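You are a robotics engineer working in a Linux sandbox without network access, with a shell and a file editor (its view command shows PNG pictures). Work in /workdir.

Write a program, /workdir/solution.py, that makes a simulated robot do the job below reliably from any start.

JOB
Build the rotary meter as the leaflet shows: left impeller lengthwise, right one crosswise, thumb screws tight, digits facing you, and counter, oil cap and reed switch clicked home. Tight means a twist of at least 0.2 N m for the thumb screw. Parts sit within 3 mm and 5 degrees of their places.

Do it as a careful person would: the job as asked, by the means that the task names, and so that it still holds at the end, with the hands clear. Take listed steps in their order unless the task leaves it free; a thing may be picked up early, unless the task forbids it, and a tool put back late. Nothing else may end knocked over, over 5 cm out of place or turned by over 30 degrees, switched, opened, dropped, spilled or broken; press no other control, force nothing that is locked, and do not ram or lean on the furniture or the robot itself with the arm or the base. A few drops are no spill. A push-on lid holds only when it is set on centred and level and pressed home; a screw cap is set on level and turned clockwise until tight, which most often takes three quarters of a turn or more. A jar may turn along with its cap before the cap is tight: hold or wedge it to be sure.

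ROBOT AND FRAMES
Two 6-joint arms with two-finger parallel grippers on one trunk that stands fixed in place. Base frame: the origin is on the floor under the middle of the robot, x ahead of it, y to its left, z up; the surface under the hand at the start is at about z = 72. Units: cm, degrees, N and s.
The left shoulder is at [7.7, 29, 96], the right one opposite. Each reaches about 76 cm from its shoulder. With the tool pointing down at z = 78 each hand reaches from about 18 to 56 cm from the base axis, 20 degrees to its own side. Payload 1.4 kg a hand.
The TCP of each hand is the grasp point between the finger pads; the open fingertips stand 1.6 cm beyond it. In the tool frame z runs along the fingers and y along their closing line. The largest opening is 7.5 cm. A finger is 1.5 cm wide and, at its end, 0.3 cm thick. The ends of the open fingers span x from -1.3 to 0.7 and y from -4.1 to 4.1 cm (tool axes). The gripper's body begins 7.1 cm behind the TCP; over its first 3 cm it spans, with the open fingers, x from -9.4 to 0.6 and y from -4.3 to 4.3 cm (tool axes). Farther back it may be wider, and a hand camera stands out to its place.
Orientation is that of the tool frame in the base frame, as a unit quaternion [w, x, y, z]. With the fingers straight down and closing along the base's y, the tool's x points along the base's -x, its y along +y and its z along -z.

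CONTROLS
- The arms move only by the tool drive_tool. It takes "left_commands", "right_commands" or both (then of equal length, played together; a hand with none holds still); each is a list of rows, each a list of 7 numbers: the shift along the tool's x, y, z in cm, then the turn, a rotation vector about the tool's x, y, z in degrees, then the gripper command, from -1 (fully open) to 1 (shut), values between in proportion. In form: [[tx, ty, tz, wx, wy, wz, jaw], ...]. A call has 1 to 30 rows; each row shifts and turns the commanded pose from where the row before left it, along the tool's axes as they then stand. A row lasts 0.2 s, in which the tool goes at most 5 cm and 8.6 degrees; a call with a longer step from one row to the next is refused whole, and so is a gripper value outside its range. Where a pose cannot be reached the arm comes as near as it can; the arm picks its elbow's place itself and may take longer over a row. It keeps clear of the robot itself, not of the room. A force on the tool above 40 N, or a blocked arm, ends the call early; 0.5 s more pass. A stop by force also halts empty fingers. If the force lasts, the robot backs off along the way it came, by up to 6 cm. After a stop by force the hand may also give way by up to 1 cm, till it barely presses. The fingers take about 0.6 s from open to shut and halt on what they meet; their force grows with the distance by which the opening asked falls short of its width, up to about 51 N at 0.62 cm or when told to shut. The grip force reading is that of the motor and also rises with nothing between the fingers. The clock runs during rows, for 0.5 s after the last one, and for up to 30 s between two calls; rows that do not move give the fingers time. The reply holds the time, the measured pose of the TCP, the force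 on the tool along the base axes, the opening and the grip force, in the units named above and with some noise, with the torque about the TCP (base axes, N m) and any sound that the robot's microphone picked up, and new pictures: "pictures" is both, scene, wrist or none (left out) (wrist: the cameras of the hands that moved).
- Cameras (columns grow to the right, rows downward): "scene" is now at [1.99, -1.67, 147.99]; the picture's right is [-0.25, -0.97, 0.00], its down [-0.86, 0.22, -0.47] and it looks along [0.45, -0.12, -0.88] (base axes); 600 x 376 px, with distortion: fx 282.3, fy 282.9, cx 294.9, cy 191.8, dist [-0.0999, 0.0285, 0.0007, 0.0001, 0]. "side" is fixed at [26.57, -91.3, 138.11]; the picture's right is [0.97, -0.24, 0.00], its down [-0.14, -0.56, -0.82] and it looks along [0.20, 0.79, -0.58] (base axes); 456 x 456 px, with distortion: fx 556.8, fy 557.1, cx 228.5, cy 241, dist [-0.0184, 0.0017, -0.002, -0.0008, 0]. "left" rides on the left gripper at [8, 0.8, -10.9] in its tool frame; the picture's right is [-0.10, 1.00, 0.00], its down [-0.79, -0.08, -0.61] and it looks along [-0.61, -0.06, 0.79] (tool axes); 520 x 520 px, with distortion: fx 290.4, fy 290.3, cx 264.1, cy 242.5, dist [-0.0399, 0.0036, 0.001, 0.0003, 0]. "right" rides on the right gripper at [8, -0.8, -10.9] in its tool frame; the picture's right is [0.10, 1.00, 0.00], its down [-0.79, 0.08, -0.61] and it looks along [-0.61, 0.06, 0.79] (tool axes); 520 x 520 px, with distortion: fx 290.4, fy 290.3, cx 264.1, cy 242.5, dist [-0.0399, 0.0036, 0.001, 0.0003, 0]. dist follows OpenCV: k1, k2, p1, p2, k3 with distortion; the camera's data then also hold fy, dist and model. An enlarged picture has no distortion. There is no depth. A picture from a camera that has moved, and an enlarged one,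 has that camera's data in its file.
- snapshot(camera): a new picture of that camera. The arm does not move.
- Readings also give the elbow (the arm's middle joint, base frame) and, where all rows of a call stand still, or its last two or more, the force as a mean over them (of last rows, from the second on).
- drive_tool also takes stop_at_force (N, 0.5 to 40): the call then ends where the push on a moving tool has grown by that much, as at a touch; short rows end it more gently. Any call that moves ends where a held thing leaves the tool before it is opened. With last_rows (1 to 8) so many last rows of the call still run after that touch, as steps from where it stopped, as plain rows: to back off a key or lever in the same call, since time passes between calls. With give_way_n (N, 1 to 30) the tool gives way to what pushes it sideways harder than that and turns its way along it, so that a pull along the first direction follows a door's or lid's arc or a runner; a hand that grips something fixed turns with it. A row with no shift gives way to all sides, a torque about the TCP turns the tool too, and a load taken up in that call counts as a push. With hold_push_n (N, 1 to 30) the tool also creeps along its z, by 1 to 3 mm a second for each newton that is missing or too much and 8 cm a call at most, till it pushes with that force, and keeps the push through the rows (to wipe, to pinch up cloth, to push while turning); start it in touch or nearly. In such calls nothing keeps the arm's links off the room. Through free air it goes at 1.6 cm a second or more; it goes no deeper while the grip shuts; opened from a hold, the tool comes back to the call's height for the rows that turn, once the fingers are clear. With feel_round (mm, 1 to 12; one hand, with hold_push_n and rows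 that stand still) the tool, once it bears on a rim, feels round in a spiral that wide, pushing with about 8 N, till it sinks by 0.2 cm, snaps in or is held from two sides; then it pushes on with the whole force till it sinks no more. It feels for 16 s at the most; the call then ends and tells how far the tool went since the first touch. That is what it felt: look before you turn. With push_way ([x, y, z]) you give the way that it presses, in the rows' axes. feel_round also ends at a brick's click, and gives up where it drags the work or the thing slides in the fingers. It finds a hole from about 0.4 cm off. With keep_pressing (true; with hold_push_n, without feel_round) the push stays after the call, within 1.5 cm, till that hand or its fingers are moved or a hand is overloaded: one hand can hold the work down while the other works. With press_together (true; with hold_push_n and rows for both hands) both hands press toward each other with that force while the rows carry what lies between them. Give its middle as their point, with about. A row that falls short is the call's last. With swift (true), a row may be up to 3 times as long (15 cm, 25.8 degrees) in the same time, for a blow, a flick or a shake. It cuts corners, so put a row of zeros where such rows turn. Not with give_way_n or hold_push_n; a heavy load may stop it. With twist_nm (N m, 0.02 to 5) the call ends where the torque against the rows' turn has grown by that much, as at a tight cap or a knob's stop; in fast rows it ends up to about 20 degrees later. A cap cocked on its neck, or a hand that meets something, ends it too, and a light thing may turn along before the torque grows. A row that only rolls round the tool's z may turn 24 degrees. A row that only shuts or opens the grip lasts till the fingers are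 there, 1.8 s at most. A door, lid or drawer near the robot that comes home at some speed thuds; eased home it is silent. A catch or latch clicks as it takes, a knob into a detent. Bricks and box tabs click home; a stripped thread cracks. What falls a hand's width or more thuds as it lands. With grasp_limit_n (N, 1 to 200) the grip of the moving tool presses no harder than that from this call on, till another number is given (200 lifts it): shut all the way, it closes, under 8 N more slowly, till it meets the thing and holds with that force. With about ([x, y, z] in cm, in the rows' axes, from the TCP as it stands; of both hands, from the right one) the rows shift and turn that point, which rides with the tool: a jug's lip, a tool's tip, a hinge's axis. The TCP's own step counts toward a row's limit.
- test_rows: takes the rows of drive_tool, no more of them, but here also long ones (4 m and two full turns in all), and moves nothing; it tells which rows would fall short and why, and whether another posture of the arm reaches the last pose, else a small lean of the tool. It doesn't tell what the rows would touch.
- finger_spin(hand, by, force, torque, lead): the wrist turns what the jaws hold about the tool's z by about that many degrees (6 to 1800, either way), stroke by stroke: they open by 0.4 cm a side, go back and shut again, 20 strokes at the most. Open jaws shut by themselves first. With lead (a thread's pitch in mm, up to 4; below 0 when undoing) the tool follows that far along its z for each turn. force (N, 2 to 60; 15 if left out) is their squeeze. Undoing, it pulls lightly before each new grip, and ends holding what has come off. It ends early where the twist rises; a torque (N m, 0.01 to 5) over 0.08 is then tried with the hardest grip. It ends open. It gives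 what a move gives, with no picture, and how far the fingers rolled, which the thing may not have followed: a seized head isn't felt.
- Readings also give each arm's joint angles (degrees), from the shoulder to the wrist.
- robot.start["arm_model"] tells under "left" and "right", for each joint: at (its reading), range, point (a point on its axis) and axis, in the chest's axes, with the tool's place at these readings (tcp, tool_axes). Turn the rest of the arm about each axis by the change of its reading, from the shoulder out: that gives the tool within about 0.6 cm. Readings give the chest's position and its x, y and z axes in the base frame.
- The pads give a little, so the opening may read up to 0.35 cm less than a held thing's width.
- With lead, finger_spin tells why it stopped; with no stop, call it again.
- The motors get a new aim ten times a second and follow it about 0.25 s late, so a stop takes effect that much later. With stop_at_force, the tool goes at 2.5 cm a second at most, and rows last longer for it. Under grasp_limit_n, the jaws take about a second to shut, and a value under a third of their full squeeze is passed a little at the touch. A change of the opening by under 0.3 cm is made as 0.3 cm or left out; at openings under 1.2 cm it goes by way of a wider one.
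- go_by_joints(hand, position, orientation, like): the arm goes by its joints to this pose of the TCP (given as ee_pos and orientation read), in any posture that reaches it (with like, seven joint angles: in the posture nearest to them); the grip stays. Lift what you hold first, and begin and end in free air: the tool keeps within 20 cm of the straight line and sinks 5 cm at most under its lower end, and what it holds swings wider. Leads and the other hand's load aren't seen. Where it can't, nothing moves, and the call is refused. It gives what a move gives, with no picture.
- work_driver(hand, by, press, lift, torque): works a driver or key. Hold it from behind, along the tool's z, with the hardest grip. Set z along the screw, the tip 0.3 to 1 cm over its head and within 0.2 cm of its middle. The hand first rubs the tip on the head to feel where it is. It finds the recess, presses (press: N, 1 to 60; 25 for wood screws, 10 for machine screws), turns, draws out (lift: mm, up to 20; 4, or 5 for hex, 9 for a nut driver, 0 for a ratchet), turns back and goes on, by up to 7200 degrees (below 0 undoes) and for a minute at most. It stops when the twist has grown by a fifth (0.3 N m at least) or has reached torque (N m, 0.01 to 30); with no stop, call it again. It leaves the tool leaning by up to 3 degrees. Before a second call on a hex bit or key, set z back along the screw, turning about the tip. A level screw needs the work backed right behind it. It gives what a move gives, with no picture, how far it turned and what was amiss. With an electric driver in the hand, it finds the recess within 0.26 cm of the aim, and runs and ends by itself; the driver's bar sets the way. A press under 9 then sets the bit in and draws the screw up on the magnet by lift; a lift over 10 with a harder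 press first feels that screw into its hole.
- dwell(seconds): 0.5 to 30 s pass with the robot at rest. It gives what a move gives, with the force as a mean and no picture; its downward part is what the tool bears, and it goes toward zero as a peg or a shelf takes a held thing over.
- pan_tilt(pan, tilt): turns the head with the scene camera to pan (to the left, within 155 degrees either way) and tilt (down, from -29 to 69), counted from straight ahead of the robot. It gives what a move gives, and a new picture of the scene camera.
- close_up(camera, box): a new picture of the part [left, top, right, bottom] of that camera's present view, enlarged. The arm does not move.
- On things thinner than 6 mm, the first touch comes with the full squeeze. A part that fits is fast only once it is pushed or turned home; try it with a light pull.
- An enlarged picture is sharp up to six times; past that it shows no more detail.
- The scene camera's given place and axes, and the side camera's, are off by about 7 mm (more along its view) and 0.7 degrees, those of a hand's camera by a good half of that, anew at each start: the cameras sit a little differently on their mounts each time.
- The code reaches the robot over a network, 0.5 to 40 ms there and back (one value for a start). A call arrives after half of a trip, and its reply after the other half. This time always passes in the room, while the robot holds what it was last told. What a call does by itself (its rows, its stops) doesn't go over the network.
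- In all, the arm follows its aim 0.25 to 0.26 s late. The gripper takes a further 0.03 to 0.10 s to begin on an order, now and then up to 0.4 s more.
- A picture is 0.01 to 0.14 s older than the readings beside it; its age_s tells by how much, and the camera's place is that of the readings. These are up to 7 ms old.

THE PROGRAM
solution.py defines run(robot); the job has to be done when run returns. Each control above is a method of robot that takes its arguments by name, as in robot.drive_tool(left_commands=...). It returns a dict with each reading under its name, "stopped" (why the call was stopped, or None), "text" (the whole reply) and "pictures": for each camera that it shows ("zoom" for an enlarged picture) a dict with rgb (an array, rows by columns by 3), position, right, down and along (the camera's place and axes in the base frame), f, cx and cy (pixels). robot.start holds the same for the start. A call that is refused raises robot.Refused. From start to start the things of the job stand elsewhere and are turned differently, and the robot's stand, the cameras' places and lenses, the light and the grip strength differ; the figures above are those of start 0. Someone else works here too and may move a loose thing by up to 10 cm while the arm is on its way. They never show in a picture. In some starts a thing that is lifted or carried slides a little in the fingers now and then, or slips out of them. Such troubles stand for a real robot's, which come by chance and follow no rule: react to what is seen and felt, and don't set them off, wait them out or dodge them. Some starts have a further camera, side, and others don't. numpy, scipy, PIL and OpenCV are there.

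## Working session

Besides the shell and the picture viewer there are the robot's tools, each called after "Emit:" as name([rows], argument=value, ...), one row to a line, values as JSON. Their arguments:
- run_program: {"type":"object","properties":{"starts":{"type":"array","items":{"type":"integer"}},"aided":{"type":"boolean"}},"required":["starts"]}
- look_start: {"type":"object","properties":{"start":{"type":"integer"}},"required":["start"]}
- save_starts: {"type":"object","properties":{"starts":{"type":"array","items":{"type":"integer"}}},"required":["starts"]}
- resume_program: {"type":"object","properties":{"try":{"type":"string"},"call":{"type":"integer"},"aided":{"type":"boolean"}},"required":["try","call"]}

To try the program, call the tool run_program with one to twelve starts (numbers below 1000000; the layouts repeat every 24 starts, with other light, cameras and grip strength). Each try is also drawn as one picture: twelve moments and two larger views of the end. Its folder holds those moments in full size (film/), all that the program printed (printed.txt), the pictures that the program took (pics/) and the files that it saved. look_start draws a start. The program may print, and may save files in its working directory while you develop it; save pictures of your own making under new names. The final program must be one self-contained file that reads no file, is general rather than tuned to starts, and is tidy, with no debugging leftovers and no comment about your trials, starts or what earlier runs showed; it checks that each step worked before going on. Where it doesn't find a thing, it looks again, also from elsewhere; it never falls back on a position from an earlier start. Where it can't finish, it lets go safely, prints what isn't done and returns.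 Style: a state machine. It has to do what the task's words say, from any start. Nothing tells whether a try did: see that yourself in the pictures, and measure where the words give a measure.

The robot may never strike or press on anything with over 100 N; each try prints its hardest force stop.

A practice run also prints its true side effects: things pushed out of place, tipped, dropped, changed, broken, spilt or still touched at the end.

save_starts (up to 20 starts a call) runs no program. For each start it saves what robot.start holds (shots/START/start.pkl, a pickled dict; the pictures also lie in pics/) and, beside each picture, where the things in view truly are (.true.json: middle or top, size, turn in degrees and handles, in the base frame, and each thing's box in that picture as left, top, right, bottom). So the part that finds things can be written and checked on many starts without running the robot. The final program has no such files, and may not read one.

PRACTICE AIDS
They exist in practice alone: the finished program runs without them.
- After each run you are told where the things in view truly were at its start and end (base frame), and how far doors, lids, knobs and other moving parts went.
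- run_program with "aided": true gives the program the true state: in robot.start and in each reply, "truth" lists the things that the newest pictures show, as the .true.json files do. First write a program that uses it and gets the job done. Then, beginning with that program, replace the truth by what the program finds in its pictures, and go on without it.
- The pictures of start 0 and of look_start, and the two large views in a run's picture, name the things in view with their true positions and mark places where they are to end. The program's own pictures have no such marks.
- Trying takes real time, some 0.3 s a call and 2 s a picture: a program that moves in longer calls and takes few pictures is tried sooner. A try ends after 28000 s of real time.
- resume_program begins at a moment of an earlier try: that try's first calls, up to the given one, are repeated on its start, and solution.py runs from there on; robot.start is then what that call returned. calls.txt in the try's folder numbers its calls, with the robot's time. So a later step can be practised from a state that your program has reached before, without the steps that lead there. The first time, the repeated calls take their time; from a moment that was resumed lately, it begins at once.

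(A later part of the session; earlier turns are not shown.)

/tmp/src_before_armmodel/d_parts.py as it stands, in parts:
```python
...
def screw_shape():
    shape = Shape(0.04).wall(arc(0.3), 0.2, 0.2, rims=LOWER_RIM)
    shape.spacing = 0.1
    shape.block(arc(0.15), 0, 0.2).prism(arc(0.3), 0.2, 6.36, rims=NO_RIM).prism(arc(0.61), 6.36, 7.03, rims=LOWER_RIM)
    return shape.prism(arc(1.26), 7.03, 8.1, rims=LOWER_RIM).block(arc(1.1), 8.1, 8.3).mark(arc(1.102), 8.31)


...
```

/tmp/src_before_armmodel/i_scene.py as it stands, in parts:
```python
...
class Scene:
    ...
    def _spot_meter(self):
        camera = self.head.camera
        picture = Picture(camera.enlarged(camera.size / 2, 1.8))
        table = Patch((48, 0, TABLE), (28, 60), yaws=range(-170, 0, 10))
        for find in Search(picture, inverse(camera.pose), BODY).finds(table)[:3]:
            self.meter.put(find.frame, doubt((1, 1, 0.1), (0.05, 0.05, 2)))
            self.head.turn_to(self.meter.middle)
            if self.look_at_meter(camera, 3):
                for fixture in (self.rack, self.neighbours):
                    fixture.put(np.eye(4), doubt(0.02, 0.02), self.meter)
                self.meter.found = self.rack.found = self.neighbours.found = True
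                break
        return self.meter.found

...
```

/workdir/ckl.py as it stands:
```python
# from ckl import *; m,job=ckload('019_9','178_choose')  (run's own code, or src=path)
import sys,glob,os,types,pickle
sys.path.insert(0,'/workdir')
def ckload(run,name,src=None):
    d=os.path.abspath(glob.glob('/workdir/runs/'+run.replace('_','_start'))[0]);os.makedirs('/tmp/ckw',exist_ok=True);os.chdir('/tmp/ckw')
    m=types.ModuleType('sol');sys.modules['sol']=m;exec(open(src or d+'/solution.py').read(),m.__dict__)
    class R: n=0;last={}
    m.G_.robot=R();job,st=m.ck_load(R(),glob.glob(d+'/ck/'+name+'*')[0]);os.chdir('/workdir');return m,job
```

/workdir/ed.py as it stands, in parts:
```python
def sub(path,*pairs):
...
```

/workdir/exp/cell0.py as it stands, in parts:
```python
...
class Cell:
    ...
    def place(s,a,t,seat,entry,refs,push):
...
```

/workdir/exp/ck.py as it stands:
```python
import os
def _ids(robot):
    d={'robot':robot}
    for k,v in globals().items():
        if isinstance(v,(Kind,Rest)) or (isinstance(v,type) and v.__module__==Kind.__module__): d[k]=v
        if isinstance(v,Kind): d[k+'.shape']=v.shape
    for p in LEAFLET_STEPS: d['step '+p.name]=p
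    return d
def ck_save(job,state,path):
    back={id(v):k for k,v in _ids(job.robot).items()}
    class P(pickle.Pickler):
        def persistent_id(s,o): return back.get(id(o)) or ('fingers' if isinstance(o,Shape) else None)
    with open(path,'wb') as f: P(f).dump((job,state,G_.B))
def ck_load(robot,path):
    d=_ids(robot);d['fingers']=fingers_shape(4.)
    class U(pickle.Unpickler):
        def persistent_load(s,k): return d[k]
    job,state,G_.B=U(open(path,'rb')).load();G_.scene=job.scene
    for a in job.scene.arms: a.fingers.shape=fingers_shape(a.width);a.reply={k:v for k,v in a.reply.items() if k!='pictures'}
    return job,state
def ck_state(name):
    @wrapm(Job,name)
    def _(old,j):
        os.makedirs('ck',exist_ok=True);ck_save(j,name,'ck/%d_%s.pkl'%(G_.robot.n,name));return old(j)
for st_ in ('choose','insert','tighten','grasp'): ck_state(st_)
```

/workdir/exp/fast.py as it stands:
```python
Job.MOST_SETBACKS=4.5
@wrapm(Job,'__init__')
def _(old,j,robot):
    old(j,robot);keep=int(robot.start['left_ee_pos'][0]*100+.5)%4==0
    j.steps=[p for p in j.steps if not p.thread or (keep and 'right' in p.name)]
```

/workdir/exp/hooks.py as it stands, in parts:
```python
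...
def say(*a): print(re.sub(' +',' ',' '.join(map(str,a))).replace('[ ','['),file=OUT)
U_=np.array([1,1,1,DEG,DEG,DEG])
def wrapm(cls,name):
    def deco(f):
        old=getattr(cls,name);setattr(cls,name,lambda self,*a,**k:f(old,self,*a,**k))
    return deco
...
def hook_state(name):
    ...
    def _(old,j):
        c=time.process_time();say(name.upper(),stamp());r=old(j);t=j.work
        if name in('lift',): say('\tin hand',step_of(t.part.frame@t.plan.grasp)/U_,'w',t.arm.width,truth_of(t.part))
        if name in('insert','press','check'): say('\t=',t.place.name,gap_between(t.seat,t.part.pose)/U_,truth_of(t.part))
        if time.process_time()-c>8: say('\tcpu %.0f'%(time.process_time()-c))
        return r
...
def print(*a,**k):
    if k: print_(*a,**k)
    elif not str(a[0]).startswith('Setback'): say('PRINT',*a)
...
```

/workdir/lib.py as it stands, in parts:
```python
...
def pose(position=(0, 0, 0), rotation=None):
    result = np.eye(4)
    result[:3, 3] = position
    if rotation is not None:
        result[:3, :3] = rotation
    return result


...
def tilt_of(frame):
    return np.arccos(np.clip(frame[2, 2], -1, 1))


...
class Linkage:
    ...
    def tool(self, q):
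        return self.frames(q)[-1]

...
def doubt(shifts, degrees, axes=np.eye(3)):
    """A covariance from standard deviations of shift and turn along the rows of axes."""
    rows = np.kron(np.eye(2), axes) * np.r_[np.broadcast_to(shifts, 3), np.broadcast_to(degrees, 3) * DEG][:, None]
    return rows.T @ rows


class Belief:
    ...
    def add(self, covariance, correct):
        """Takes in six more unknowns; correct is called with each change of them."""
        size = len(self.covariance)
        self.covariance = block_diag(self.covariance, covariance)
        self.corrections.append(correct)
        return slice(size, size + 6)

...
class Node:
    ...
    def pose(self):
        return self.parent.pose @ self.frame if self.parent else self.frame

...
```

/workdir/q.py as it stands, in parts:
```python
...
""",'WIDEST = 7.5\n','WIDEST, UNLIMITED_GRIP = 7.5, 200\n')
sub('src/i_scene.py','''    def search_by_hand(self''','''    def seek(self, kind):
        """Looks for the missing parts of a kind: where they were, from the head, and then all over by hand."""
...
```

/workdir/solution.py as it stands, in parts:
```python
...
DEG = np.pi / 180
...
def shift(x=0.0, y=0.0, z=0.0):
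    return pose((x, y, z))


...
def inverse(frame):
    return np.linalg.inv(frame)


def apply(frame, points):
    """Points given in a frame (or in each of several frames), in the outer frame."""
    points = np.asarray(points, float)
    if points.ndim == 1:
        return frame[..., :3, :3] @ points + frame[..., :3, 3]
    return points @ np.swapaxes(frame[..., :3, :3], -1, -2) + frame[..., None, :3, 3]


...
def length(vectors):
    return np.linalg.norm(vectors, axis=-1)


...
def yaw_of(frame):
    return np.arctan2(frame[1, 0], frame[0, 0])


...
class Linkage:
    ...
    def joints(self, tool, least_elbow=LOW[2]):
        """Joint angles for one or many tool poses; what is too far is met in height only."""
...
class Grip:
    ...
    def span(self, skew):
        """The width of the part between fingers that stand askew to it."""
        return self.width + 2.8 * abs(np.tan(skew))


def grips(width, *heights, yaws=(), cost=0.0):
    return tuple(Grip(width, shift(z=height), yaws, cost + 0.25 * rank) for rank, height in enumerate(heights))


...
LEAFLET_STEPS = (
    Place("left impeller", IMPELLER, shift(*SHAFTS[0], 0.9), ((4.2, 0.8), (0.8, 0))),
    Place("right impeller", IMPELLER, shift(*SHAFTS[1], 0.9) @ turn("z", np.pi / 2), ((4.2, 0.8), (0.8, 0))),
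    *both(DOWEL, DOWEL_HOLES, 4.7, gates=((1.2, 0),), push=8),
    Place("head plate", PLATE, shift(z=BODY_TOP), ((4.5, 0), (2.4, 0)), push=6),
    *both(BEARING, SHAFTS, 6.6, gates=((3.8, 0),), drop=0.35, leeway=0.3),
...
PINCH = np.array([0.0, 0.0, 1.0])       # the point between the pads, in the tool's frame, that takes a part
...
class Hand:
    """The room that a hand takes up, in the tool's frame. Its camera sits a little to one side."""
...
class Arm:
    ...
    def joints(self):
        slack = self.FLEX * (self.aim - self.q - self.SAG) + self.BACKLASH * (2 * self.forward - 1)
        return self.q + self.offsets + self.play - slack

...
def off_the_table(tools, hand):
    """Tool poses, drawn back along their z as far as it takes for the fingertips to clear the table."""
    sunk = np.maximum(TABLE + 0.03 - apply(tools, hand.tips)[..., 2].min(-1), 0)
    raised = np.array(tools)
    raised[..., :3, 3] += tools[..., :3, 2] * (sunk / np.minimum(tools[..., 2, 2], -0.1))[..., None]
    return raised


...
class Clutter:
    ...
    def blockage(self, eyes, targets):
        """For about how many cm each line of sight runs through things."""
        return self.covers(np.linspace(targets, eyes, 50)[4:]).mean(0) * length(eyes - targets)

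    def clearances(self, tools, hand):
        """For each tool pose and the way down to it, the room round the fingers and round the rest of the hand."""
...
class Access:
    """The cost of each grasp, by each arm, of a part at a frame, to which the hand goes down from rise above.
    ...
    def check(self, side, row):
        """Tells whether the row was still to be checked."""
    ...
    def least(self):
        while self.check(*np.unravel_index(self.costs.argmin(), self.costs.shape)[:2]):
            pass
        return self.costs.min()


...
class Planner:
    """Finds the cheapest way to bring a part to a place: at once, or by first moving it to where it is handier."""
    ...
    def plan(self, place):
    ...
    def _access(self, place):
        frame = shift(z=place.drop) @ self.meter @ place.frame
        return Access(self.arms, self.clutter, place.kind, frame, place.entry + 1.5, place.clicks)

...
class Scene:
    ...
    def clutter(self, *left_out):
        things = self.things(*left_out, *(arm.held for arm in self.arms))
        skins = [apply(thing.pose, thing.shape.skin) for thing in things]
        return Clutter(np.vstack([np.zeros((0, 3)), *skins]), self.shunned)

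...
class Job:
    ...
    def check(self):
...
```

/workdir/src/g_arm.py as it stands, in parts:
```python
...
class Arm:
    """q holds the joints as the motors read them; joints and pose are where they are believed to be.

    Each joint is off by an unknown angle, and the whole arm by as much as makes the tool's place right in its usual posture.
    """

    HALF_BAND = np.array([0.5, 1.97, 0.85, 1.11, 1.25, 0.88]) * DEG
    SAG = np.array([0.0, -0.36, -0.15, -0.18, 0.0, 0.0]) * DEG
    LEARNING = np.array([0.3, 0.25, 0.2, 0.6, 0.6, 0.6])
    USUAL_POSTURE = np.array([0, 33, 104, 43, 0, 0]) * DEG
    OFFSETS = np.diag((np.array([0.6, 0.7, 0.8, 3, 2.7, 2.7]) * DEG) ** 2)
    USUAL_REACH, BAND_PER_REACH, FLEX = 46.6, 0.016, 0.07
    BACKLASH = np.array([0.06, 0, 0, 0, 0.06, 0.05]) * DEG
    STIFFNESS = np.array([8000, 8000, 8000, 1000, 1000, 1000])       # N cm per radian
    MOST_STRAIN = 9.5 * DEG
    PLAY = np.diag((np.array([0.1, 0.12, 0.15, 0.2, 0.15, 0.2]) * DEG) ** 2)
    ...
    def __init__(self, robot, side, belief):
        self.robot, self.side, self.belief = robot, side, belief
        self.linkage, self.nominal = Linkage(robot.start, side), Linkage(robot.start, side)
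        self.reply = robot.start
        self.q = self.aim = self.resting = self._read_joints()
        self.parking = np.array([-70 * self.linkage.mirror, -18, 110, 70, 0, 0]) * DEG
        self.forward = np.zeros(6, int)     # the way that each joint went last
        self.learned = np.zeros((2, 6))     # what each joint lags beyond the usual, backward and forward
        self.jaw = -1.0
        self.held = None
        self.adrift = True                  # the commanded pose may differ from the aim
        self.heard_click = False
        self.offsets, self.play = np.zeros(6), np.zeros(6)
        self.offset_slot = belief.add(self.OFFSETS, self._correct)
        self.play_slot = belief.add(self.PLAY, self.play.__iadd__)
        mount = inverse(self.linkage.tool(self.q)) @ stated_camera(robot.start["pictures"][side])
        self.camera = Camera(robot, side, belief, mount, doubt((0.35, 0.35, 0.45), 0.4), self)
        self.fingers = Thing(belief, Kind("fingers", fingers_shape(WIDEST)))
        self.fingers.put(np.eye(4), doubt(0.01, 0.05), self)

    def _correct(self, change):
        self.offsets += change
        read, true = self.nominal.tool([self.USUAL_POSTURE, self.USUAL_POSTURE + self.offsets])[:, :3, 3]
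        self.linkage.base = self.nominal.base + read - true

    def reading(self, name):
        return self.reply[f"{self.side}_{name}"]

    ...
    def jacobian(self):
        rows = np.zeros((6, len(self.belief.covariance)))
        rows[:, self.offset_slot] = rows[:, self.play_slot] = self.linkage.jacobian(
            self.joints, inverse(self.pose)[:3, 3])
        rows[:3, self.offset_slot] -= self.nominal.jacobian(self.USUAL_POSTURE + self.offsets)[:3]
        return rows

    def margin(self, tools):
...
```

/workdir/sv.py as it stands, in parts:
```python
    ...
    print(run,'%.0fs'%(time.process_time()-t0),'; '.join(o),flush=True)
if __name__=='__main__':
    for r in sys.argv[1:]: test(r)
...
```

```bash
cd /workdir && sed -i 's/\.mark(arc(1.102), 8.31)/.bevel(1.102, 8.31, 1)/' src/d_parts.py && python3 build.py && python3 build.py devlog.py exp/simple.py exp/hooks.py exp/ck.py exp/fast.py && d=$(ls -d runs/028_start87*) && grep -n "reed" $d/out.txt | cut -c1-170; ls $d | head -20; ls $d/pics | tail -3; ./py sh.py 028_87 600 650 2>&1 | tail -1; tail -22 $d/out.txt | cut -c1-140
```

```text
16:FOUND reed switch 6.4 TRUE [-9.4 -1.2 0.7] foot -0.1 yaw 94 tilt 90 belief [-9.33 -1.45 0.74] yaw -86 tilt 89
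681:FOUND reed switch 6.8 TRUE [-9.4 -1.2 0.7] foot -0.1 yaw 94 tilt 90 belief [-9.22 -1.18 0.72] yaw -87 tilt 90
682:PLAN reed switch -> reed switch left cinf w1.46 pinch [0. 0. 2.4] rel-140 [-56. 113. 24. 133. 70. -89.] [-48. 122. 24. -178. 26. -34.]
683:SETBACK #648 t1138 no hand gets at the reed switch
687:FOUND reed switch 5.8 TRUE [-9.4 -1.2 0.7] foot -0.1 yaw 94 tilt 90 belief [-9.35 -1.43 0.73] yaw -87 tilt 88
694:FOUND reed switch 7.0 TRUE [-9.4 -1.2 0.7] foot -0.1 yaw 94 tilt 90 belief [-9.24 -1.14 0.71] yaw -87 tilt 90
695:PLAN reed switch -> reed switch left cinf w1.46 pinch [0. 0. 2.4] rel-140 [-56. 113. 24. -227. 70. -89.] [-48. 122. 24. -178. 26. -34.]
696:SETBACK #660 t1174 no hand gets at the reed switch
700:PRINT Not done: reed switch
calls.txt
ck
film
film.png
fits.pkl
lay16.pkl
lay658.pkl
log.pkl
out.txt
pics
printed.txt
solution.py
711_zoom.png
714_zoom.json
714_zoom.png
	#648 l counter m0.73 n79 s1.1 [0.1 -0.09 -0.01 0.03 -0. 0.11] 
FOUND reed switch 6.8 TRUE [-9.4 -1.2 0.7] foot -0.1 yaw 94 tilt 90 belief [-9.22 -1.18 0.72] yaw -87 tilt 90
PLAN reed switch -> reed switch left cinf w1.46 pinch [0. 0. 2.4] rel-140 [-56. 113. 24. 133. 70. -89.] [-48. 122. 24. -178. 26. -34.]
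SETBACK #648 t1138 no hand gets at the reed switch
	cpu 15
SURVEY #648 t1138
	#658 s body m0.83 n483 s1.7 [0.07 -0.01 -0.18 -0.17 0.04 -0.07] 
FOUND reed switch 5.8 TRUE [-9.4 -1.2 0.7] foot -0.1 yaw 94 tilt 90 belief [-9.35 -1.43 0.73] yaw -87 tilt 88
MISSING [] leaflet True
	cpu 10
CALIBRATE #658 t1157
CHOOSE #658 t1157
	#660 l cover m0.83 n173 s0.4 [0.01 0.02 -0.03 0.07 0.02 0.01] 
	#660 l counter m0.87 n86 s1.4 [0.16 -0.13 -0.01 0.02 -0. 0.11] 
FOUND reed switch 7.0 TRUE [-9.4 -1.2 0.7] foot -0.1 yaw 94 tilt 90 belief [-9.24 -1.14 0.71] yaw -87 tilt 90
PLAN reed switch -> reed switch left cinf w1.46 pinch [0. 0. 2.4] rel-140 [-56. 113. 24. -227. 70. -89.] [-48. 122. 24. -178. 26. -34.]
SETBACK #660 t1174 no hand gets at the reed switch
	cpu 15
GIVE_UP #660 t1174
FINISH #660 t1174
PRINT Not done: reed switch
END #661 t1193 cpu 306
```

```bash
cd /workdir && d=$(ls -d runs/028_start87*) && cp $d/pics/714_zoom.png /tmp/m2.png
```

```text
(no output)
```

View /tmp/m2.png

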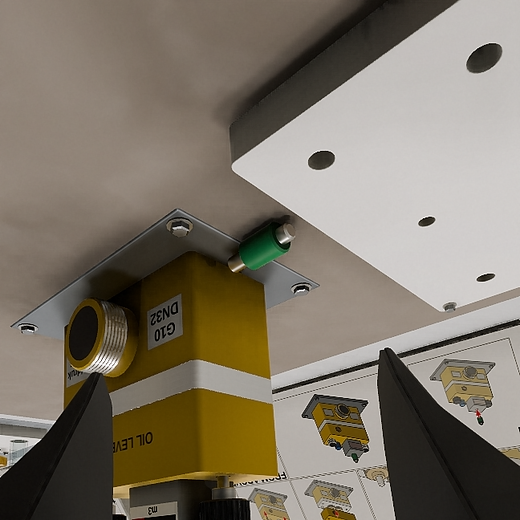

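```bash
cd /workdir && cat > /tmp/t.py <<'EOF'
from ckl import *
import numpy as np,time
m,job=ckload('028_87','648','/workdir/solution.py')
s=job.scene
for a in s.arms: a.nominal=a.linkage;print(a.offsets/m.DEG,a.linkage.base)
p=[p for p in s.parts if p.kind is m.REED][0]
print(p.middle,m.yaw_of(s.meter.pose)/m.DEG)
for name,cl in (('built',s.clutter(p)),('low',s.clutter(*s.parts))):
  for sk in (0,-15,15,-30,30,-45,45,-60,60):
    t=time.time();A=m.Access(s.arms,cl,p.kind,p.pose,skew=sk*m.DEG);c=A.least();i=np.unravel_index(A.costs.argmin(),A.costs.shape);T=A.tools[i[1:]]
    print(name,sk,'%.1f'%c,i[0],(m.inverse(s.meter.pose)@T)[:3,2],(s.arms[i[0]].linkage.joints(T)/m.DEG).round(),'%.1fs'%(time.time()-t))
EOF
PYTHONPATH=/workdir python3 /tmp/t.py
```

```text
Traceback (most recent call last):
  File "/tmp/t.py", line 3, in <module>
    m,job=ckload('028_87','648','/workdir/solution.py')
          ~~~~~~^^^^^^^^^^^^^^^^^^^^^^^^^^^^^^^^^^^^^^^
  File "/workdir/ckl.py", line 6, in ckload
    m=types.ModuleType('sol');sys.modules['sol']=m;exec(open(src or d+'/solution.py').read(),m.__dict__)
                                                   ~~~~^^^^^^^^^^^^^^^^^^^^^^^^^^^^^^^^^^^^^^^^^^^^^^^^^
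  File "<string>", line 9, in <module>
ModuleNotFoundError: No module named 'cv2'
```

```bash
cd /workdir && ./py /tmp/t.py
```

```text
Traceback (most recent call last):
  File "/tmp/t.py", line 3, in <module>
    m,job=ckload('028_87','648','/workdir/solution.py')
          ~~~~~~^^^^^^^^^^^^^^^^^^^^^^^^^^^^^^^^^^^^^^^
  File "/workdir/ckl.py", line 8, in ckload
    m.G_.robot=R();job,st=m.ck_load(R(),glob.glob(d+'/ck/'+name+'*')[0]);os.chdir('/workdir');return m,job
                                        ~~~~~~~~~~~~~~~~~~~~~~~~~~~~^^^
IndexError: list index out of range
```

```bash
cd /workdir && ls runs/028_start87*/ck | sort -n | tail -3; sed -i "s/'648'/'658'/" /tmp/t.py; ./py /tmp/t.py
```

```text
629_insert.pkl
644_choose.pkl
658_choose.pkl
[ 0.56  1.27 -0.92 -0.9   0.74  0.43] [ 5.99 30.01 95.99]
[ 0.65 -0.08  0.72 -4.1   0.71 -2.85] [  5.97 -29.99  95.99]
[40.94  4.26 72.23] -89.5458963593579
built 0 inf 0 [-0.8   0.6   0.02] [ -56.  113.   24. -225.   70.  -91.] 1.9s
built -15 8.5 0 [ 0.31 -0.06 -0.95] [ -23.   50.  100.   27.  -18. -103.] 2.1s
built 15 inf 0 [-0.93  0.37  0.02] [ -53.  113.   24. -226.   58.  -90.] 1.9s
built -30 9.6 0 [ 0.2  -0.1  -0.97] [-25.  53.  90.  38. -13. -89.] 2.1s
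built 30 16.8 1 [ 0.2   0.13 -0.97] [ 54.  77.  40.  68. -12. -69.] 1.8s
built -45 34.7 0 [ 0.04 -0.04 -1.  ] [-28.  54.  85.  42.  -3. -77.] 2.1s
built 45 inf 0 [-0.99 -0.15  0.02] [ -45.  113.   24. -226.   36.  -89.] 2.3s
built -60 inf 0 [0.11 0.99 0.02] [ -59.   88.  113. -113.   53.   92.] 1.7s
built 60 inf 0 [-0.92 -0.4   0.01] [ -41.  113.   24. -226.   25.  -89.] 2.3s
low 0 inf 0 [-0.8   0.6   0.02] [ -56.  113.   24. -225.   70.  -91.] 0.3s
low -15 6.7 0 [ 0.14 -0.03 -0.99] [ -27.   49.   97.   32.   -8. -106.] 0.4s
low 15 9.3 1 [ 0.06  0.02 -1.  ] [ 50.  76.  40.  66.  -3. -59.] 0.3s
low -30 7.9 0 [ 0.13 -0.06 -0.99] [-27.  52.  90.  38.  -8. -91.] 0.3s
low 30 9.2 1 [ 0.12  0.08 -0.99] [ 52.  74.  46.  63.  -8. -71.] 0.3s
low -45 32.5 0 [ 0.04 -0.04 -1.  ] [-28.  54.  85.  42.  -3. -77.] 0.3s
low 45 inf 0 [-0.99 -0.15  0.02] [ -45.  113.   24. -226.   36.  -89.] 0.4s
low -60 inf 0 [0.11 0.99 0.02] [ -59.   88.  113. -113.   53.   92.] 0.3s
low 60 inf 0 [-0.92 -0.4   0.01] [ -41.  113.   24. -226.   25.  -89.] 0.4s
```

```bash
cd /workdir && cat > /tmp/t.py <<'EOF'
from ckl import *
import numpy as np,time
m,job=ckload('028_87','658','/workdir/solution.py')
globals().update({k:v for k,v in m.__dict__.items() if k not in('print','__name__')})
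s=job.scene
for a in s.arms: a.nominal=a.linkage
p=[p for p in s.parts if p.kind is m.REED][0]
p.frame=shift(.11,.29)@p.frame
cl=s.clutter(p)
for sk in (-15,-30,30):
    A=m.Access(s.arms,cl,p.kind,p.pose,skew=sk*m.DEG);C=A.costs.copy();print('skew',sk,A.least())
    for side in (0,1):
      for row in range(57):
        u=np.isfinite(C[side,row])
        if not u.any(): continue
        hand=Hand(A.grasps.grips[row].span(A.skew)+.4,s.arms[side].linkage.mirror);T=off_the_table(A.tools[row,u],hand)
        f,r=cl.clearances(T,hand);j=C[side,row,u].argmin();h=cl.blockage(apply(T,hand.camera[:3,3]),apply(T,PINCH))
        if r[j]>-1.0 and f[j]>-.1: print(side,row*5-140,'pre %.1f f %.2f r %.2f hid %.1f'%(C[side,row,u][j],f[j],r[j],h[j]),(inverse(s.meter.pose)@T[j])[:3,2],(s.arms[side].linkage.joints(T[j])/DEG).round())
EOF
./py /tmp/t.py
```

```text
skew -15 8.673481129581512
0 -50 pre 2.0 f 0.19 r 0.69 hid 0.0 [ 0.61 -0.12 -0.79] [-25.  47. 101.  22. -37.  72.]
0 -45 pre 2.1 f 0.88 r 1.53 hid 0.0 [ 0.67 -0.14 -0.73] [-23.  47. 102.  20. -42.  73.]
0 -40 pre 2.3 f 0.65 r 0.51 hid 0.0 [ 0.73 -0.15 -0.67] [-21.  48. 103.  18. -48.  75.]
0 -35 pre 2.5 f 0.40 r -0.75 hid 2.0 [ 0.78 -0.16 -0.6 ] [-19.  49. 103.  17. -53.  76.]
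0 60 pre 2.5 f -0.08 r 1.26 hid 0.0 [ 0.46 -0.1  -0.88] [-19.  51. 101.  24. -28. -99.]
0 65 pre 2.4 f 0.16 r 0.96 hid 0.0 [ 0.39 -0.08 -0.92] [ -21.   50.  100.   26.  -23. -101.]
0 70 pre 2.4 f 0.40 r 0.64 hid 0.0 [ 0.31 -0.06 -0.95] [ -23.   49.   99.   28.  -18. -102.]
0 75 pre 2.4 f 0.56 r 0.05 hid 1.4 [ 0.22 -0.05 -0.97] [ -25.   49.   98.   31.  -13. -104.]
0 80 pre 2.4 f 0.64 r -0.24 hid 4.1 [ 0.14 -0.03 -0.99] [ -27.   49.   96.   33.   -8. -106.]
0 85 pre 2.5 f 0.53 r -0.57 hid 5.4 [ 0.06 -0.01 -1.  ] [ -29.   49.   94.   36.   -3. -108.]
0 90 pre 2.7 f 0.43 r -0.60 hid 5.4 [-0.03  0.01 -1.  ] [ -31.   50.   91.   40.    1. -110.]
0 100 pre 3.1 f 0.09 r -0.60 hid 10.8 [-0.23 -0.13 -0.96] [ -33.   61.   67.   66.    7. -112.]
0 105 pre 10.3 f 0.59 r 0.28 hid 0.0 [-0.08  0.94 -0.32] [ -59.   59.  143.  -73.   58. -117.]
1 80 pre 3.8 f 0.22 r 1.79 hid 0.0 [ 0.24  0.45 -0.86] [ 57.  74.  49.  55. -30. -19.]
1 85 pre 2.4 f 0.59 r 2.02 hid 0.0 [ 0.13  0.32 -0.94] [ 54.  69.  54.  52. -19. -25.]
1 90 pre 1.9 f 0.80 r 0.72 hid 3.0 [ 0.01  0.18 -0.98] [ 50.  68.  55.  51.  -8. -29.]
1 95 pre 1.8 f 0.74 r 0.36 hid 4.1 [-0.08  0.19 -0.98] [ 49.  62.  66.  42.  -5. -31.]
1 100 pre 1.6 f 0.26 r -0.58 hid 10.8 [-0.2   0.04 -0.98] [ 45.  63.  63.  44.   7. -33.]
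skew -30 10.010196269399938
0 -45 pre 3.8 f 0.33 r 1.17 hid 0.0 [ 0.61 -0.31 -0.73] [-23.  54.  87.  42. -43.  94.]
0 -40 pre 4.1 f 0.37 r 0.52 hid 0.0 [ 0.67 -0.33 -0.67] [-21.  56.  85.  45. -48.  98.]
0 -35 pre 4.4 f 0.15 r -0.71 hid 1.4 [ 0.72 -0.36 -0.6 ] [-19.  59.  83.  48. -53. 101.]
0 65 pre 3.6 f 0.05 r 1.19 hid 0.0 [ 0.35 -0.18 -0.92] [-21.  56.  87.  40. -23. -84.]
0 70 pre 3.5 f 0.13 r 1.13 hid 0.0 [ 0.28 -0.14 -0.95] [-23.  55.  88.  39. -18. -86.]
0 75 pre 3.5 f 0.32 r 0.65 hid 0.0 [ 0.2  -0.1  -0.97] [-25.  53.  88.  39. -13. -88.]
0 80 pre 3.4 f 0.50 r 0.34 hid 0.0 [ 0.13 -0.06 -0.99] [-27.  52.  89.  39.  -8. -90.]
0 85 pre 3.4 f 0.49 r 0.21 hid 0.0 [ 0.05 -0.03 -1.  ] [-29.  52.  89.  40.  -3. -92.]
0 90 pre 3.4 f 0.44 r 0.21 hid 1.0 [-0.03  0.01 -1.  ] [-31.  51.  88.  41.   1. -95.]
0 95 pre 3.4 f 0.09 r -0.06 hid 1.0 [-0.11  0.05 -0.99] [-33.  51.  87.  43.   6. -97.]
0 130 pre 12.3 f 2.54 r -0.21 hid 0.0 [-0.26  0.93 -0.24] [ -70.   54.  130.  -20.   75. -148.]
1 85 pre 9.8 f 0.21 r 1.99 hid 0.0 [ 0.28  0.42 -0.87] [ 56.  79.  36.  65. -30.  -6.]
1 90 pre 4.1 f 0.48 r 1.44 hid 0.0 [ 0.13  0.32 -0.94] [ 53.  70.  52.  53. -19. -12.]
1 95 pre 3.3 f 0.56 r 0.44 hid 0.3 [-0.03  0.21 -0.98] [ 49.  65.  60.  46.  -7. -16.]
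skew 30 17.307305815441914
0 -45 pre 3.7 f 0.48 r 1.47 hid 0.0 [ 0.58  0.38 -0.72] [-30.  38. 128. -27. -18.  19.]
0 -40 pre 3.8 f 0.28 r 0.42 hid 0.0 [ 0.63  0.41 -0.66] [-29.  39. 133. -37. -20.  18.]
0 -35 pre 4.0 f 0.07 r 0.25 hid 2.4 [ 0.67  0.44 -0.59] [-28.  41. 136. -47. -23.  17.]
1 55 pre 4.5 f 0.00 r -0.06 hid 0.0 [ 0.31  0.54 -0.78] [ 62.  74.  56.  52. -38. -55.]
1 60 pre 4.3 f 0.50 r 0.85 hid 0.0 [ 0.24  0.51 -0.83] [ 61.  68.  64.  44. -34. -59.]
1 65 pre 3.9 f 0.48 r 1.00 hid 0.0 [ 0.25  0.35 -0.9 ] [ 58.  72.  53.  56. -25. -63.]
1 70 pre 3.6 f 0.51 r 0.25 hid 1.4 [ 0.18  0.31 -0.93] [ 57.  68.  60.  51. -21. -66.]
1 75 pre 3.5 f 0.49 r -0.37 hid 4.4 [ 0.1   0.27 -0.96] [ 55.  65.  65.  47. -16. -68.]
1 80 pre 3.4 f 0.49 r -0.72 hid 7.8 [ 0.03  0.23 -0.97] [ 53.  62.  69.  43. -11. -70.]
1 90 pre 3.3 f 0.42 r -0.78 hid 10.2 [-0.12  0.13 -0.98] [ 50.  57.  76.  37.  -1. -74.]
1 95 pre 3.3 f 0.42 r -0.60 hid 4.4 [-0.09 -0.06 -0.99] [ 47.  66.  58.  55.   6. -77.]
```

```bash
cd /workdir && cat > /tmp/t.py <<'EOF'
from ckl import *
import numpy as np,time
m,job=ckload('028_87','658','/workdir/solution.py')
globals().update({k:v for k,v in m.__dict__.items() if k not in('print','__name__')})
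s=job.scene
for a in s.arms: a.nominal=a.linkage
p=[p for p in s.parts if p.kind is m.REED][0]
p.frame=shift(.11,.29)@p.frame
cl=s.clutter(p)
P=Planner(s.arms,cl,s.meter.pose,p);pl=LEAFLET_STEPS[-1];print(P.taking.least(),P.taking.skew/DEG,P._access(pl).least())
x=P.plan(pl);print(x.cost,x.place.name)
for sk in (0,-15):
  A=Access(s.arms,cl,p.kind,p.pose,skew=sk*DEG);C=A.costs.copy()
  for side in (0,1):
    for row in range(len(A.grasps.grips)):
        u=np.isfinite(C[side,row])
        if not u.any(): continue
        A.check(side,row)
        hand=Hand(A.grasps.grips[row].span(A.skew)+.4,s.arms[side].linkage.mirror);T=off_the_table(A.tools[row,u],hand)
        f,r=cl.clearances(T,hand);db=length((T-A.tools[row,u])[:,:3,3])/A.grasps.spare[row]
        for j in range(len(T)):
          if r[j]>.3 and f[j]>.1 and db[j]<1.3: print(sk,side,row//57,row%57*5-140,'pre %.1f f %.2f r %.2f db %.2f'%(C[side,row,u][j],f[j],r[j],db[j]),'%.1f'%A.costs[side,row,u][j],(inverse(s.meter.pose)@T[j])[:3,2])
EOF
./py /tmp/t.py
```

```text
8.673481129581512 -14.999999999999998 0.3955900299886176
12.189724865593593 reed switch
0 0 0 -50 pre 0.4 f 0.37 r 0.93 db 1.10 inf [ 0.62  0.04 -0.78]
0 0 0 -45 pre 0.5 f 1.06 r 1.51 db 1.11 inf [ 0.69  0.04 -0.73]
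0 0 1 -50 pre 0.5 f 0.59 r 1.24 db 1.08 inf [ 0.62  0.04 -0.78]
0 0 1 -45 pre 0.6 f 0.80 r 1.53 db 1.09 inf [ 0.69  0.04 -0.73]
-15 0 0 -50 pre 2.0 f 0.19 r 0.69 db 1.10 inf [ 0.61 -0.12 -0.79]
-15 0 0 -45 pre 2.1 f 0.88 r 1.53 db 1.11 inf [ 0.67 -0.14 -0.73]
-15 0 0 65 pre 2.4 f 0.16 r 0.96 db 0.98 9.7 [ 0.39 -0.08 -0.92]
-15 0 0 70 pre 2.4 f 0.40 r 0.64 db 0.99 8.7 [ 0.31 -0.06 -0.95]
-15 0 1 -50 pre 2.1 f 0.41 r 0.99 db 1.09 inf [ 0.61 -0.12 -0.79]
-15 0 1 -45 pre 2.2 f 0.61 r 1.54 db 1.10 inf [ 0.67 -0.14 -0.73]
-15 0 1 70 pre 2.5 f 0.20 r 0.61 db 0.97 10.0 [ 0.31 -0.06 -0.95]
```

```bash
cd /workdir && cat > /tmp/t.py <<'EOF'
from ckl import *
import numpy as np,time,glob
for r in (78,83,85,87,88,89,90,94,95):
    f=max(glob.glob('runs/028_start%d*/ck/*'%r),key=lambda f:int(f.split('/')[-1].split('_')[0]))
    m,job=ckload('028_%d'%r,f.split('/')[-1]);s=job.scene
    print(r,s.meter.pose[:3,3],m.tilt_of(s.meter.pose)/m.DEG,m.G_.B[:3,3])
EOF
./py /tmp/t.py
```

```text
78 [ 42.32 -11.11  71.85] 0.135228757663184 [ 41.5 -10.5  72. ]
83 [ 45.38 -21.03  71.86] 0.21381775562743222 [ 46.5 -20.5  72. ]
85 [ 44.73 -15.51  72.05] 0.2536236279052769 [ 46.5 -15.5  72. ]
87 [42.43 -5.08 71.51] 0.4738962509127406 [41.5 -5.5 72. ]
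88 [ 41.48 -12.32  71.88] 0.7743060678792547 [ 41.5 -10.5  72. ]
89 [ 46.53 -20.75  71.74] 0.3079023741746777 [ 46.5 -20.5  72. ]
90 [ 44.34 -16.18  72.14] 0.2717567044481026 [ 46.5 -15.5  72. ]
94 [ 46.59 -10.91  71.67] 0.21441073515495304 [ 46.5 -10.5  72. ]
95 [41.28 -0.3  71.64] 0.3390518449056497 [41.5 -0.5 72. ]
```

```bash
cd /workdir && cat > /tmp/e.py <<'EOF'
from ed import sub
sub('src/g_arm.py',
('    """q holds the joints as the motors','    HALF_BAND'),'''    """q holds the joints as the motors read them; joints and pose are where they are believed to be.

    Each joint is off by an unknown angle. The tool's place is read nearly right in the usual posture, so the
    whole linkage is taken to be off by what makes up for those angles there.
    """

''',
'''        self.offsets, self.play = np.zeros(6), np.zeros(6)
        self.offset_slot = belief.add(self.OFFSETS, self._correct)
''','''        self.offsets, self.play, self.stand = np.zeros(6), np.zeros(6), self.nominal.base
        self.offset_slot = belief.add(self.OFFSETS, self.offsets.__iadd__)
        self.stand_slot = belief.add(doubt(0.12, 0), self._move_base)
''',
('    def _correct(self, change):','    def reading'),'''    def _move_base(self, change):
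        self.stand = self.stand + change[:3]
        read, true = self.nominal.tool([self.USUAL_POSTURE, self.USUAL_POSTURE + self.offsets])[:, :3, 3]
        self.linkage.base = self.stand + read - true

''',
'''self.USUAL_POSTURE + self.offsets)[:3]
''','''self.USUAL_POSTURE + self.offsets)[:3]
        rows[:3, self.stand_slot] = np.eye(3, 6)
''')
sub('src/i_scene.py','doubt((1, 1, 0.1), (0.05, 0.05, 2))','doubt((1, 1, 0.02), (0.02, 0.02, 2))')
sub('exp/hooks.py',"if time.process_time()-c>8:","""if name in('calibrate','finish'):
            for a in j.scene.arms: say('ARM',a.side,a.offsets/DEG,a.stand-a.nominal.base,j.scene.meter.pose[:3,3],'%.2f'%(tilt_of(j.scene.meter.pose)/DEG))
        if time.process_time()-c>8:""")
EOF
PYTHONPATH=/workdir python3 /tmp/e.py; python3 build.py && python3 build.py devlog.py exp/simple.py exp/hooks.py exp/ck.py exp/fast.py
```

```text
(no output)
```

Emit:
run_program(starts=[85,87], aided=true)

```text
start 85: the program ran to its end; ended at 932 s after 577 calls; force stops 1, the hardest at 40 N; side effects: none; picture: runs/029_start85/film.png
truly, at the start (base frame, cm): impeller middle [60.4, 8.9, 76.7], turned -132.0 degrees; dowel pin middle [41.5, 11.0, 74.2], turned -90.0 degrees; ball bearing middle [29.5, 1.9, 72.6], turned -79.0 degrees; timing gear middle [55.9, -9.5, 72.7], turned -50.0 degrees; impeller middle [55.5, 1.0, 77.6], turned -125.0 degrees; dowel pin middle [41.5, 5.5, 74.2], turned -90.0 degrees; ball bearing middle [33.7, -22.7, 72.6], turned 160.0 degrees; timing gear middle [32.3, -41.4, 72.7], turned 100.0 degrees; head plate middle [45.1, -29.9, 72.7], turned -18.0 degrees; magnet coupling middle [36.0, 7.5, 72.6], turned -180.0 degrees; gear cover middle [36.4, -9.0, 74.5], turned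 -42.0 degrees; thumb screw middle [50.1, 15.2, 72.8], turned 108.0 degrees; thumb screw middle [48.1, 0.8, 76.6], turned -90.0 degrees; oil cap middle [31.2, -31.7, 72.9], turned -13.0 degrees; counter middle [42.7, -40.8, 73.8], turned -74.0 degrees; reed switch middle [41.5, 0.0, 74.4], turned -90.0 degrees
truly, at the end (base frame, cm): impeller middle [46.5, -17.1, 77.7], turned 179.0 degrees; dowel pin middle [48.3, -20.1, 78.5], turned -79.0 degrees; ball bearing middle [46.5, -17.1, 79.2], turned 66.0 degrees; timing gear middle [46.5, -13.9, 80.4], turned 24.0 degrees; impeller middle [46.5, -13.9, 77.7], turned -90.0 degrees; dowel pin middle [48.3, -10.9, 78.5], turned 159.0 degrees; ball bearing middle [46.5, -13.9, 79.2], turned 109.0 degrees; timing gear middle [46.5, -17.1, 80.4], turned 110.0 degrees; head plate middle [46.5, -15.5, 78.6], turned -90.0 degrees; magnet coupling middle [46.5, -13.9, 81.7], turned 118.0 degrees; gear cover middle [46.5, -15.6, 81.7], turned -89.0 degrees; thumb screw middle [46.1, -20.8, 81.7], turned 57.0 degrees; thumb screw middle [46.1, -10.2, 81.7], turned -82.0 degrees; oil cap middle [47.8, -18.1, 84.2], turned -5.0 degrees; counter middle [46.5, -14.0, 85.1], turned -90.0 degrees; reed switch middle [47.1, -14.0, 87.7], turned -74.0 degrees

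start 87: the program ran to its end; ended at 1123 s after 666 calls; force stops 0; side effects: none; picture: runs/029_start87/film.png
truly, at the start (base frame, cm): impeller middle [50.5, 20.0, 77.6], turned -65.0 degrees; dowel pin middle [36.5, 21.0, 74.2], turned -90.0 degrees; ball bearing middle [23.8, -0.4, 72.6], turned -72.0 degrees; timing gear middle [38.5, -16.5, 72.7], turned -142.0 degrees; impeller middle [50.5, 11.0, 77.6], turned -125.0 degrees; dowel pin middle [36.5, 15.5, 74.2], turned -90.0 degrees; ball bearing middle [54.3, -15.2, 72.6], turned 41.0 degrees; timing gear middle [57.5, -3.2, 72.7], turned 75.0 degrees; head plate middle [51.5, -21.7, 72.7], turned 4.0 degrees; magnet coupling middle [22.5, -20.3, 72.6], turned -30.0 degrees; gear cover middle [49.6, -33.4, 74.4], turned -21.0 degrees; thumb screw middle [44.5, 25.0, 73.7], turned -162.0 degrees; thumb screw middle [44.6, 6.5, 73.8], turned -16.0 degrees; oil cap middle [28.2, -1.4, 72.9], turned 83.0 degrees; counter middle [36.5, -23.5, 73.8], turned -37.0 degrees; reed switch middle [40.3, 3.9, 72.7], turned 4.0 degrees
truly, at the end (base frame, cm): impeller middle [41.5, -3.9, 77.7], turned -90.0 degrees; dowel pin middle [43.3, -0.9, 78.5], turned -71.0 degrees; ball bearing middle [41.5, -7.1, 79.2], turned 166.0 degrees; timing gear middle [41.5, -3.9, 80.4], turned -125.0 degrees; impeller middle [41.5, -7.1, 77.7], turned 180.0 degrees; dowel pin middle [43.3, -10.1, 78.5], turned -81.0 degrees; ball bearing middle [41.5, -3.9, 79.2], turned 50.0 degrees; timing gear middle [41.5, -7.1, 80.4], turned 108.0 degrees; head plate middle [41.5, -5.5, 78.6], turned -90.0 degrees; magnet coupling middle [41.5, -3.9, 81.7], turned 59.0 degrees; gear cover middle [41.4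, -5.5, 81.7], turned -90.0 degrees; thumb screw middle [41.1, -0.2, 81.7], turned -19.0 degrees; thumb screw middle [41.1, -10.8, 81.7], turned 54.0 degrees; oil cap middle [42.7, -8.0, 84.2], turned 79.0 degrees; counter middle [41.4, -3.9, 85.1], turned -90.0 degrees; reed switch middle [42.0, -3.9, 87.7], turned -53.0 degrees
```

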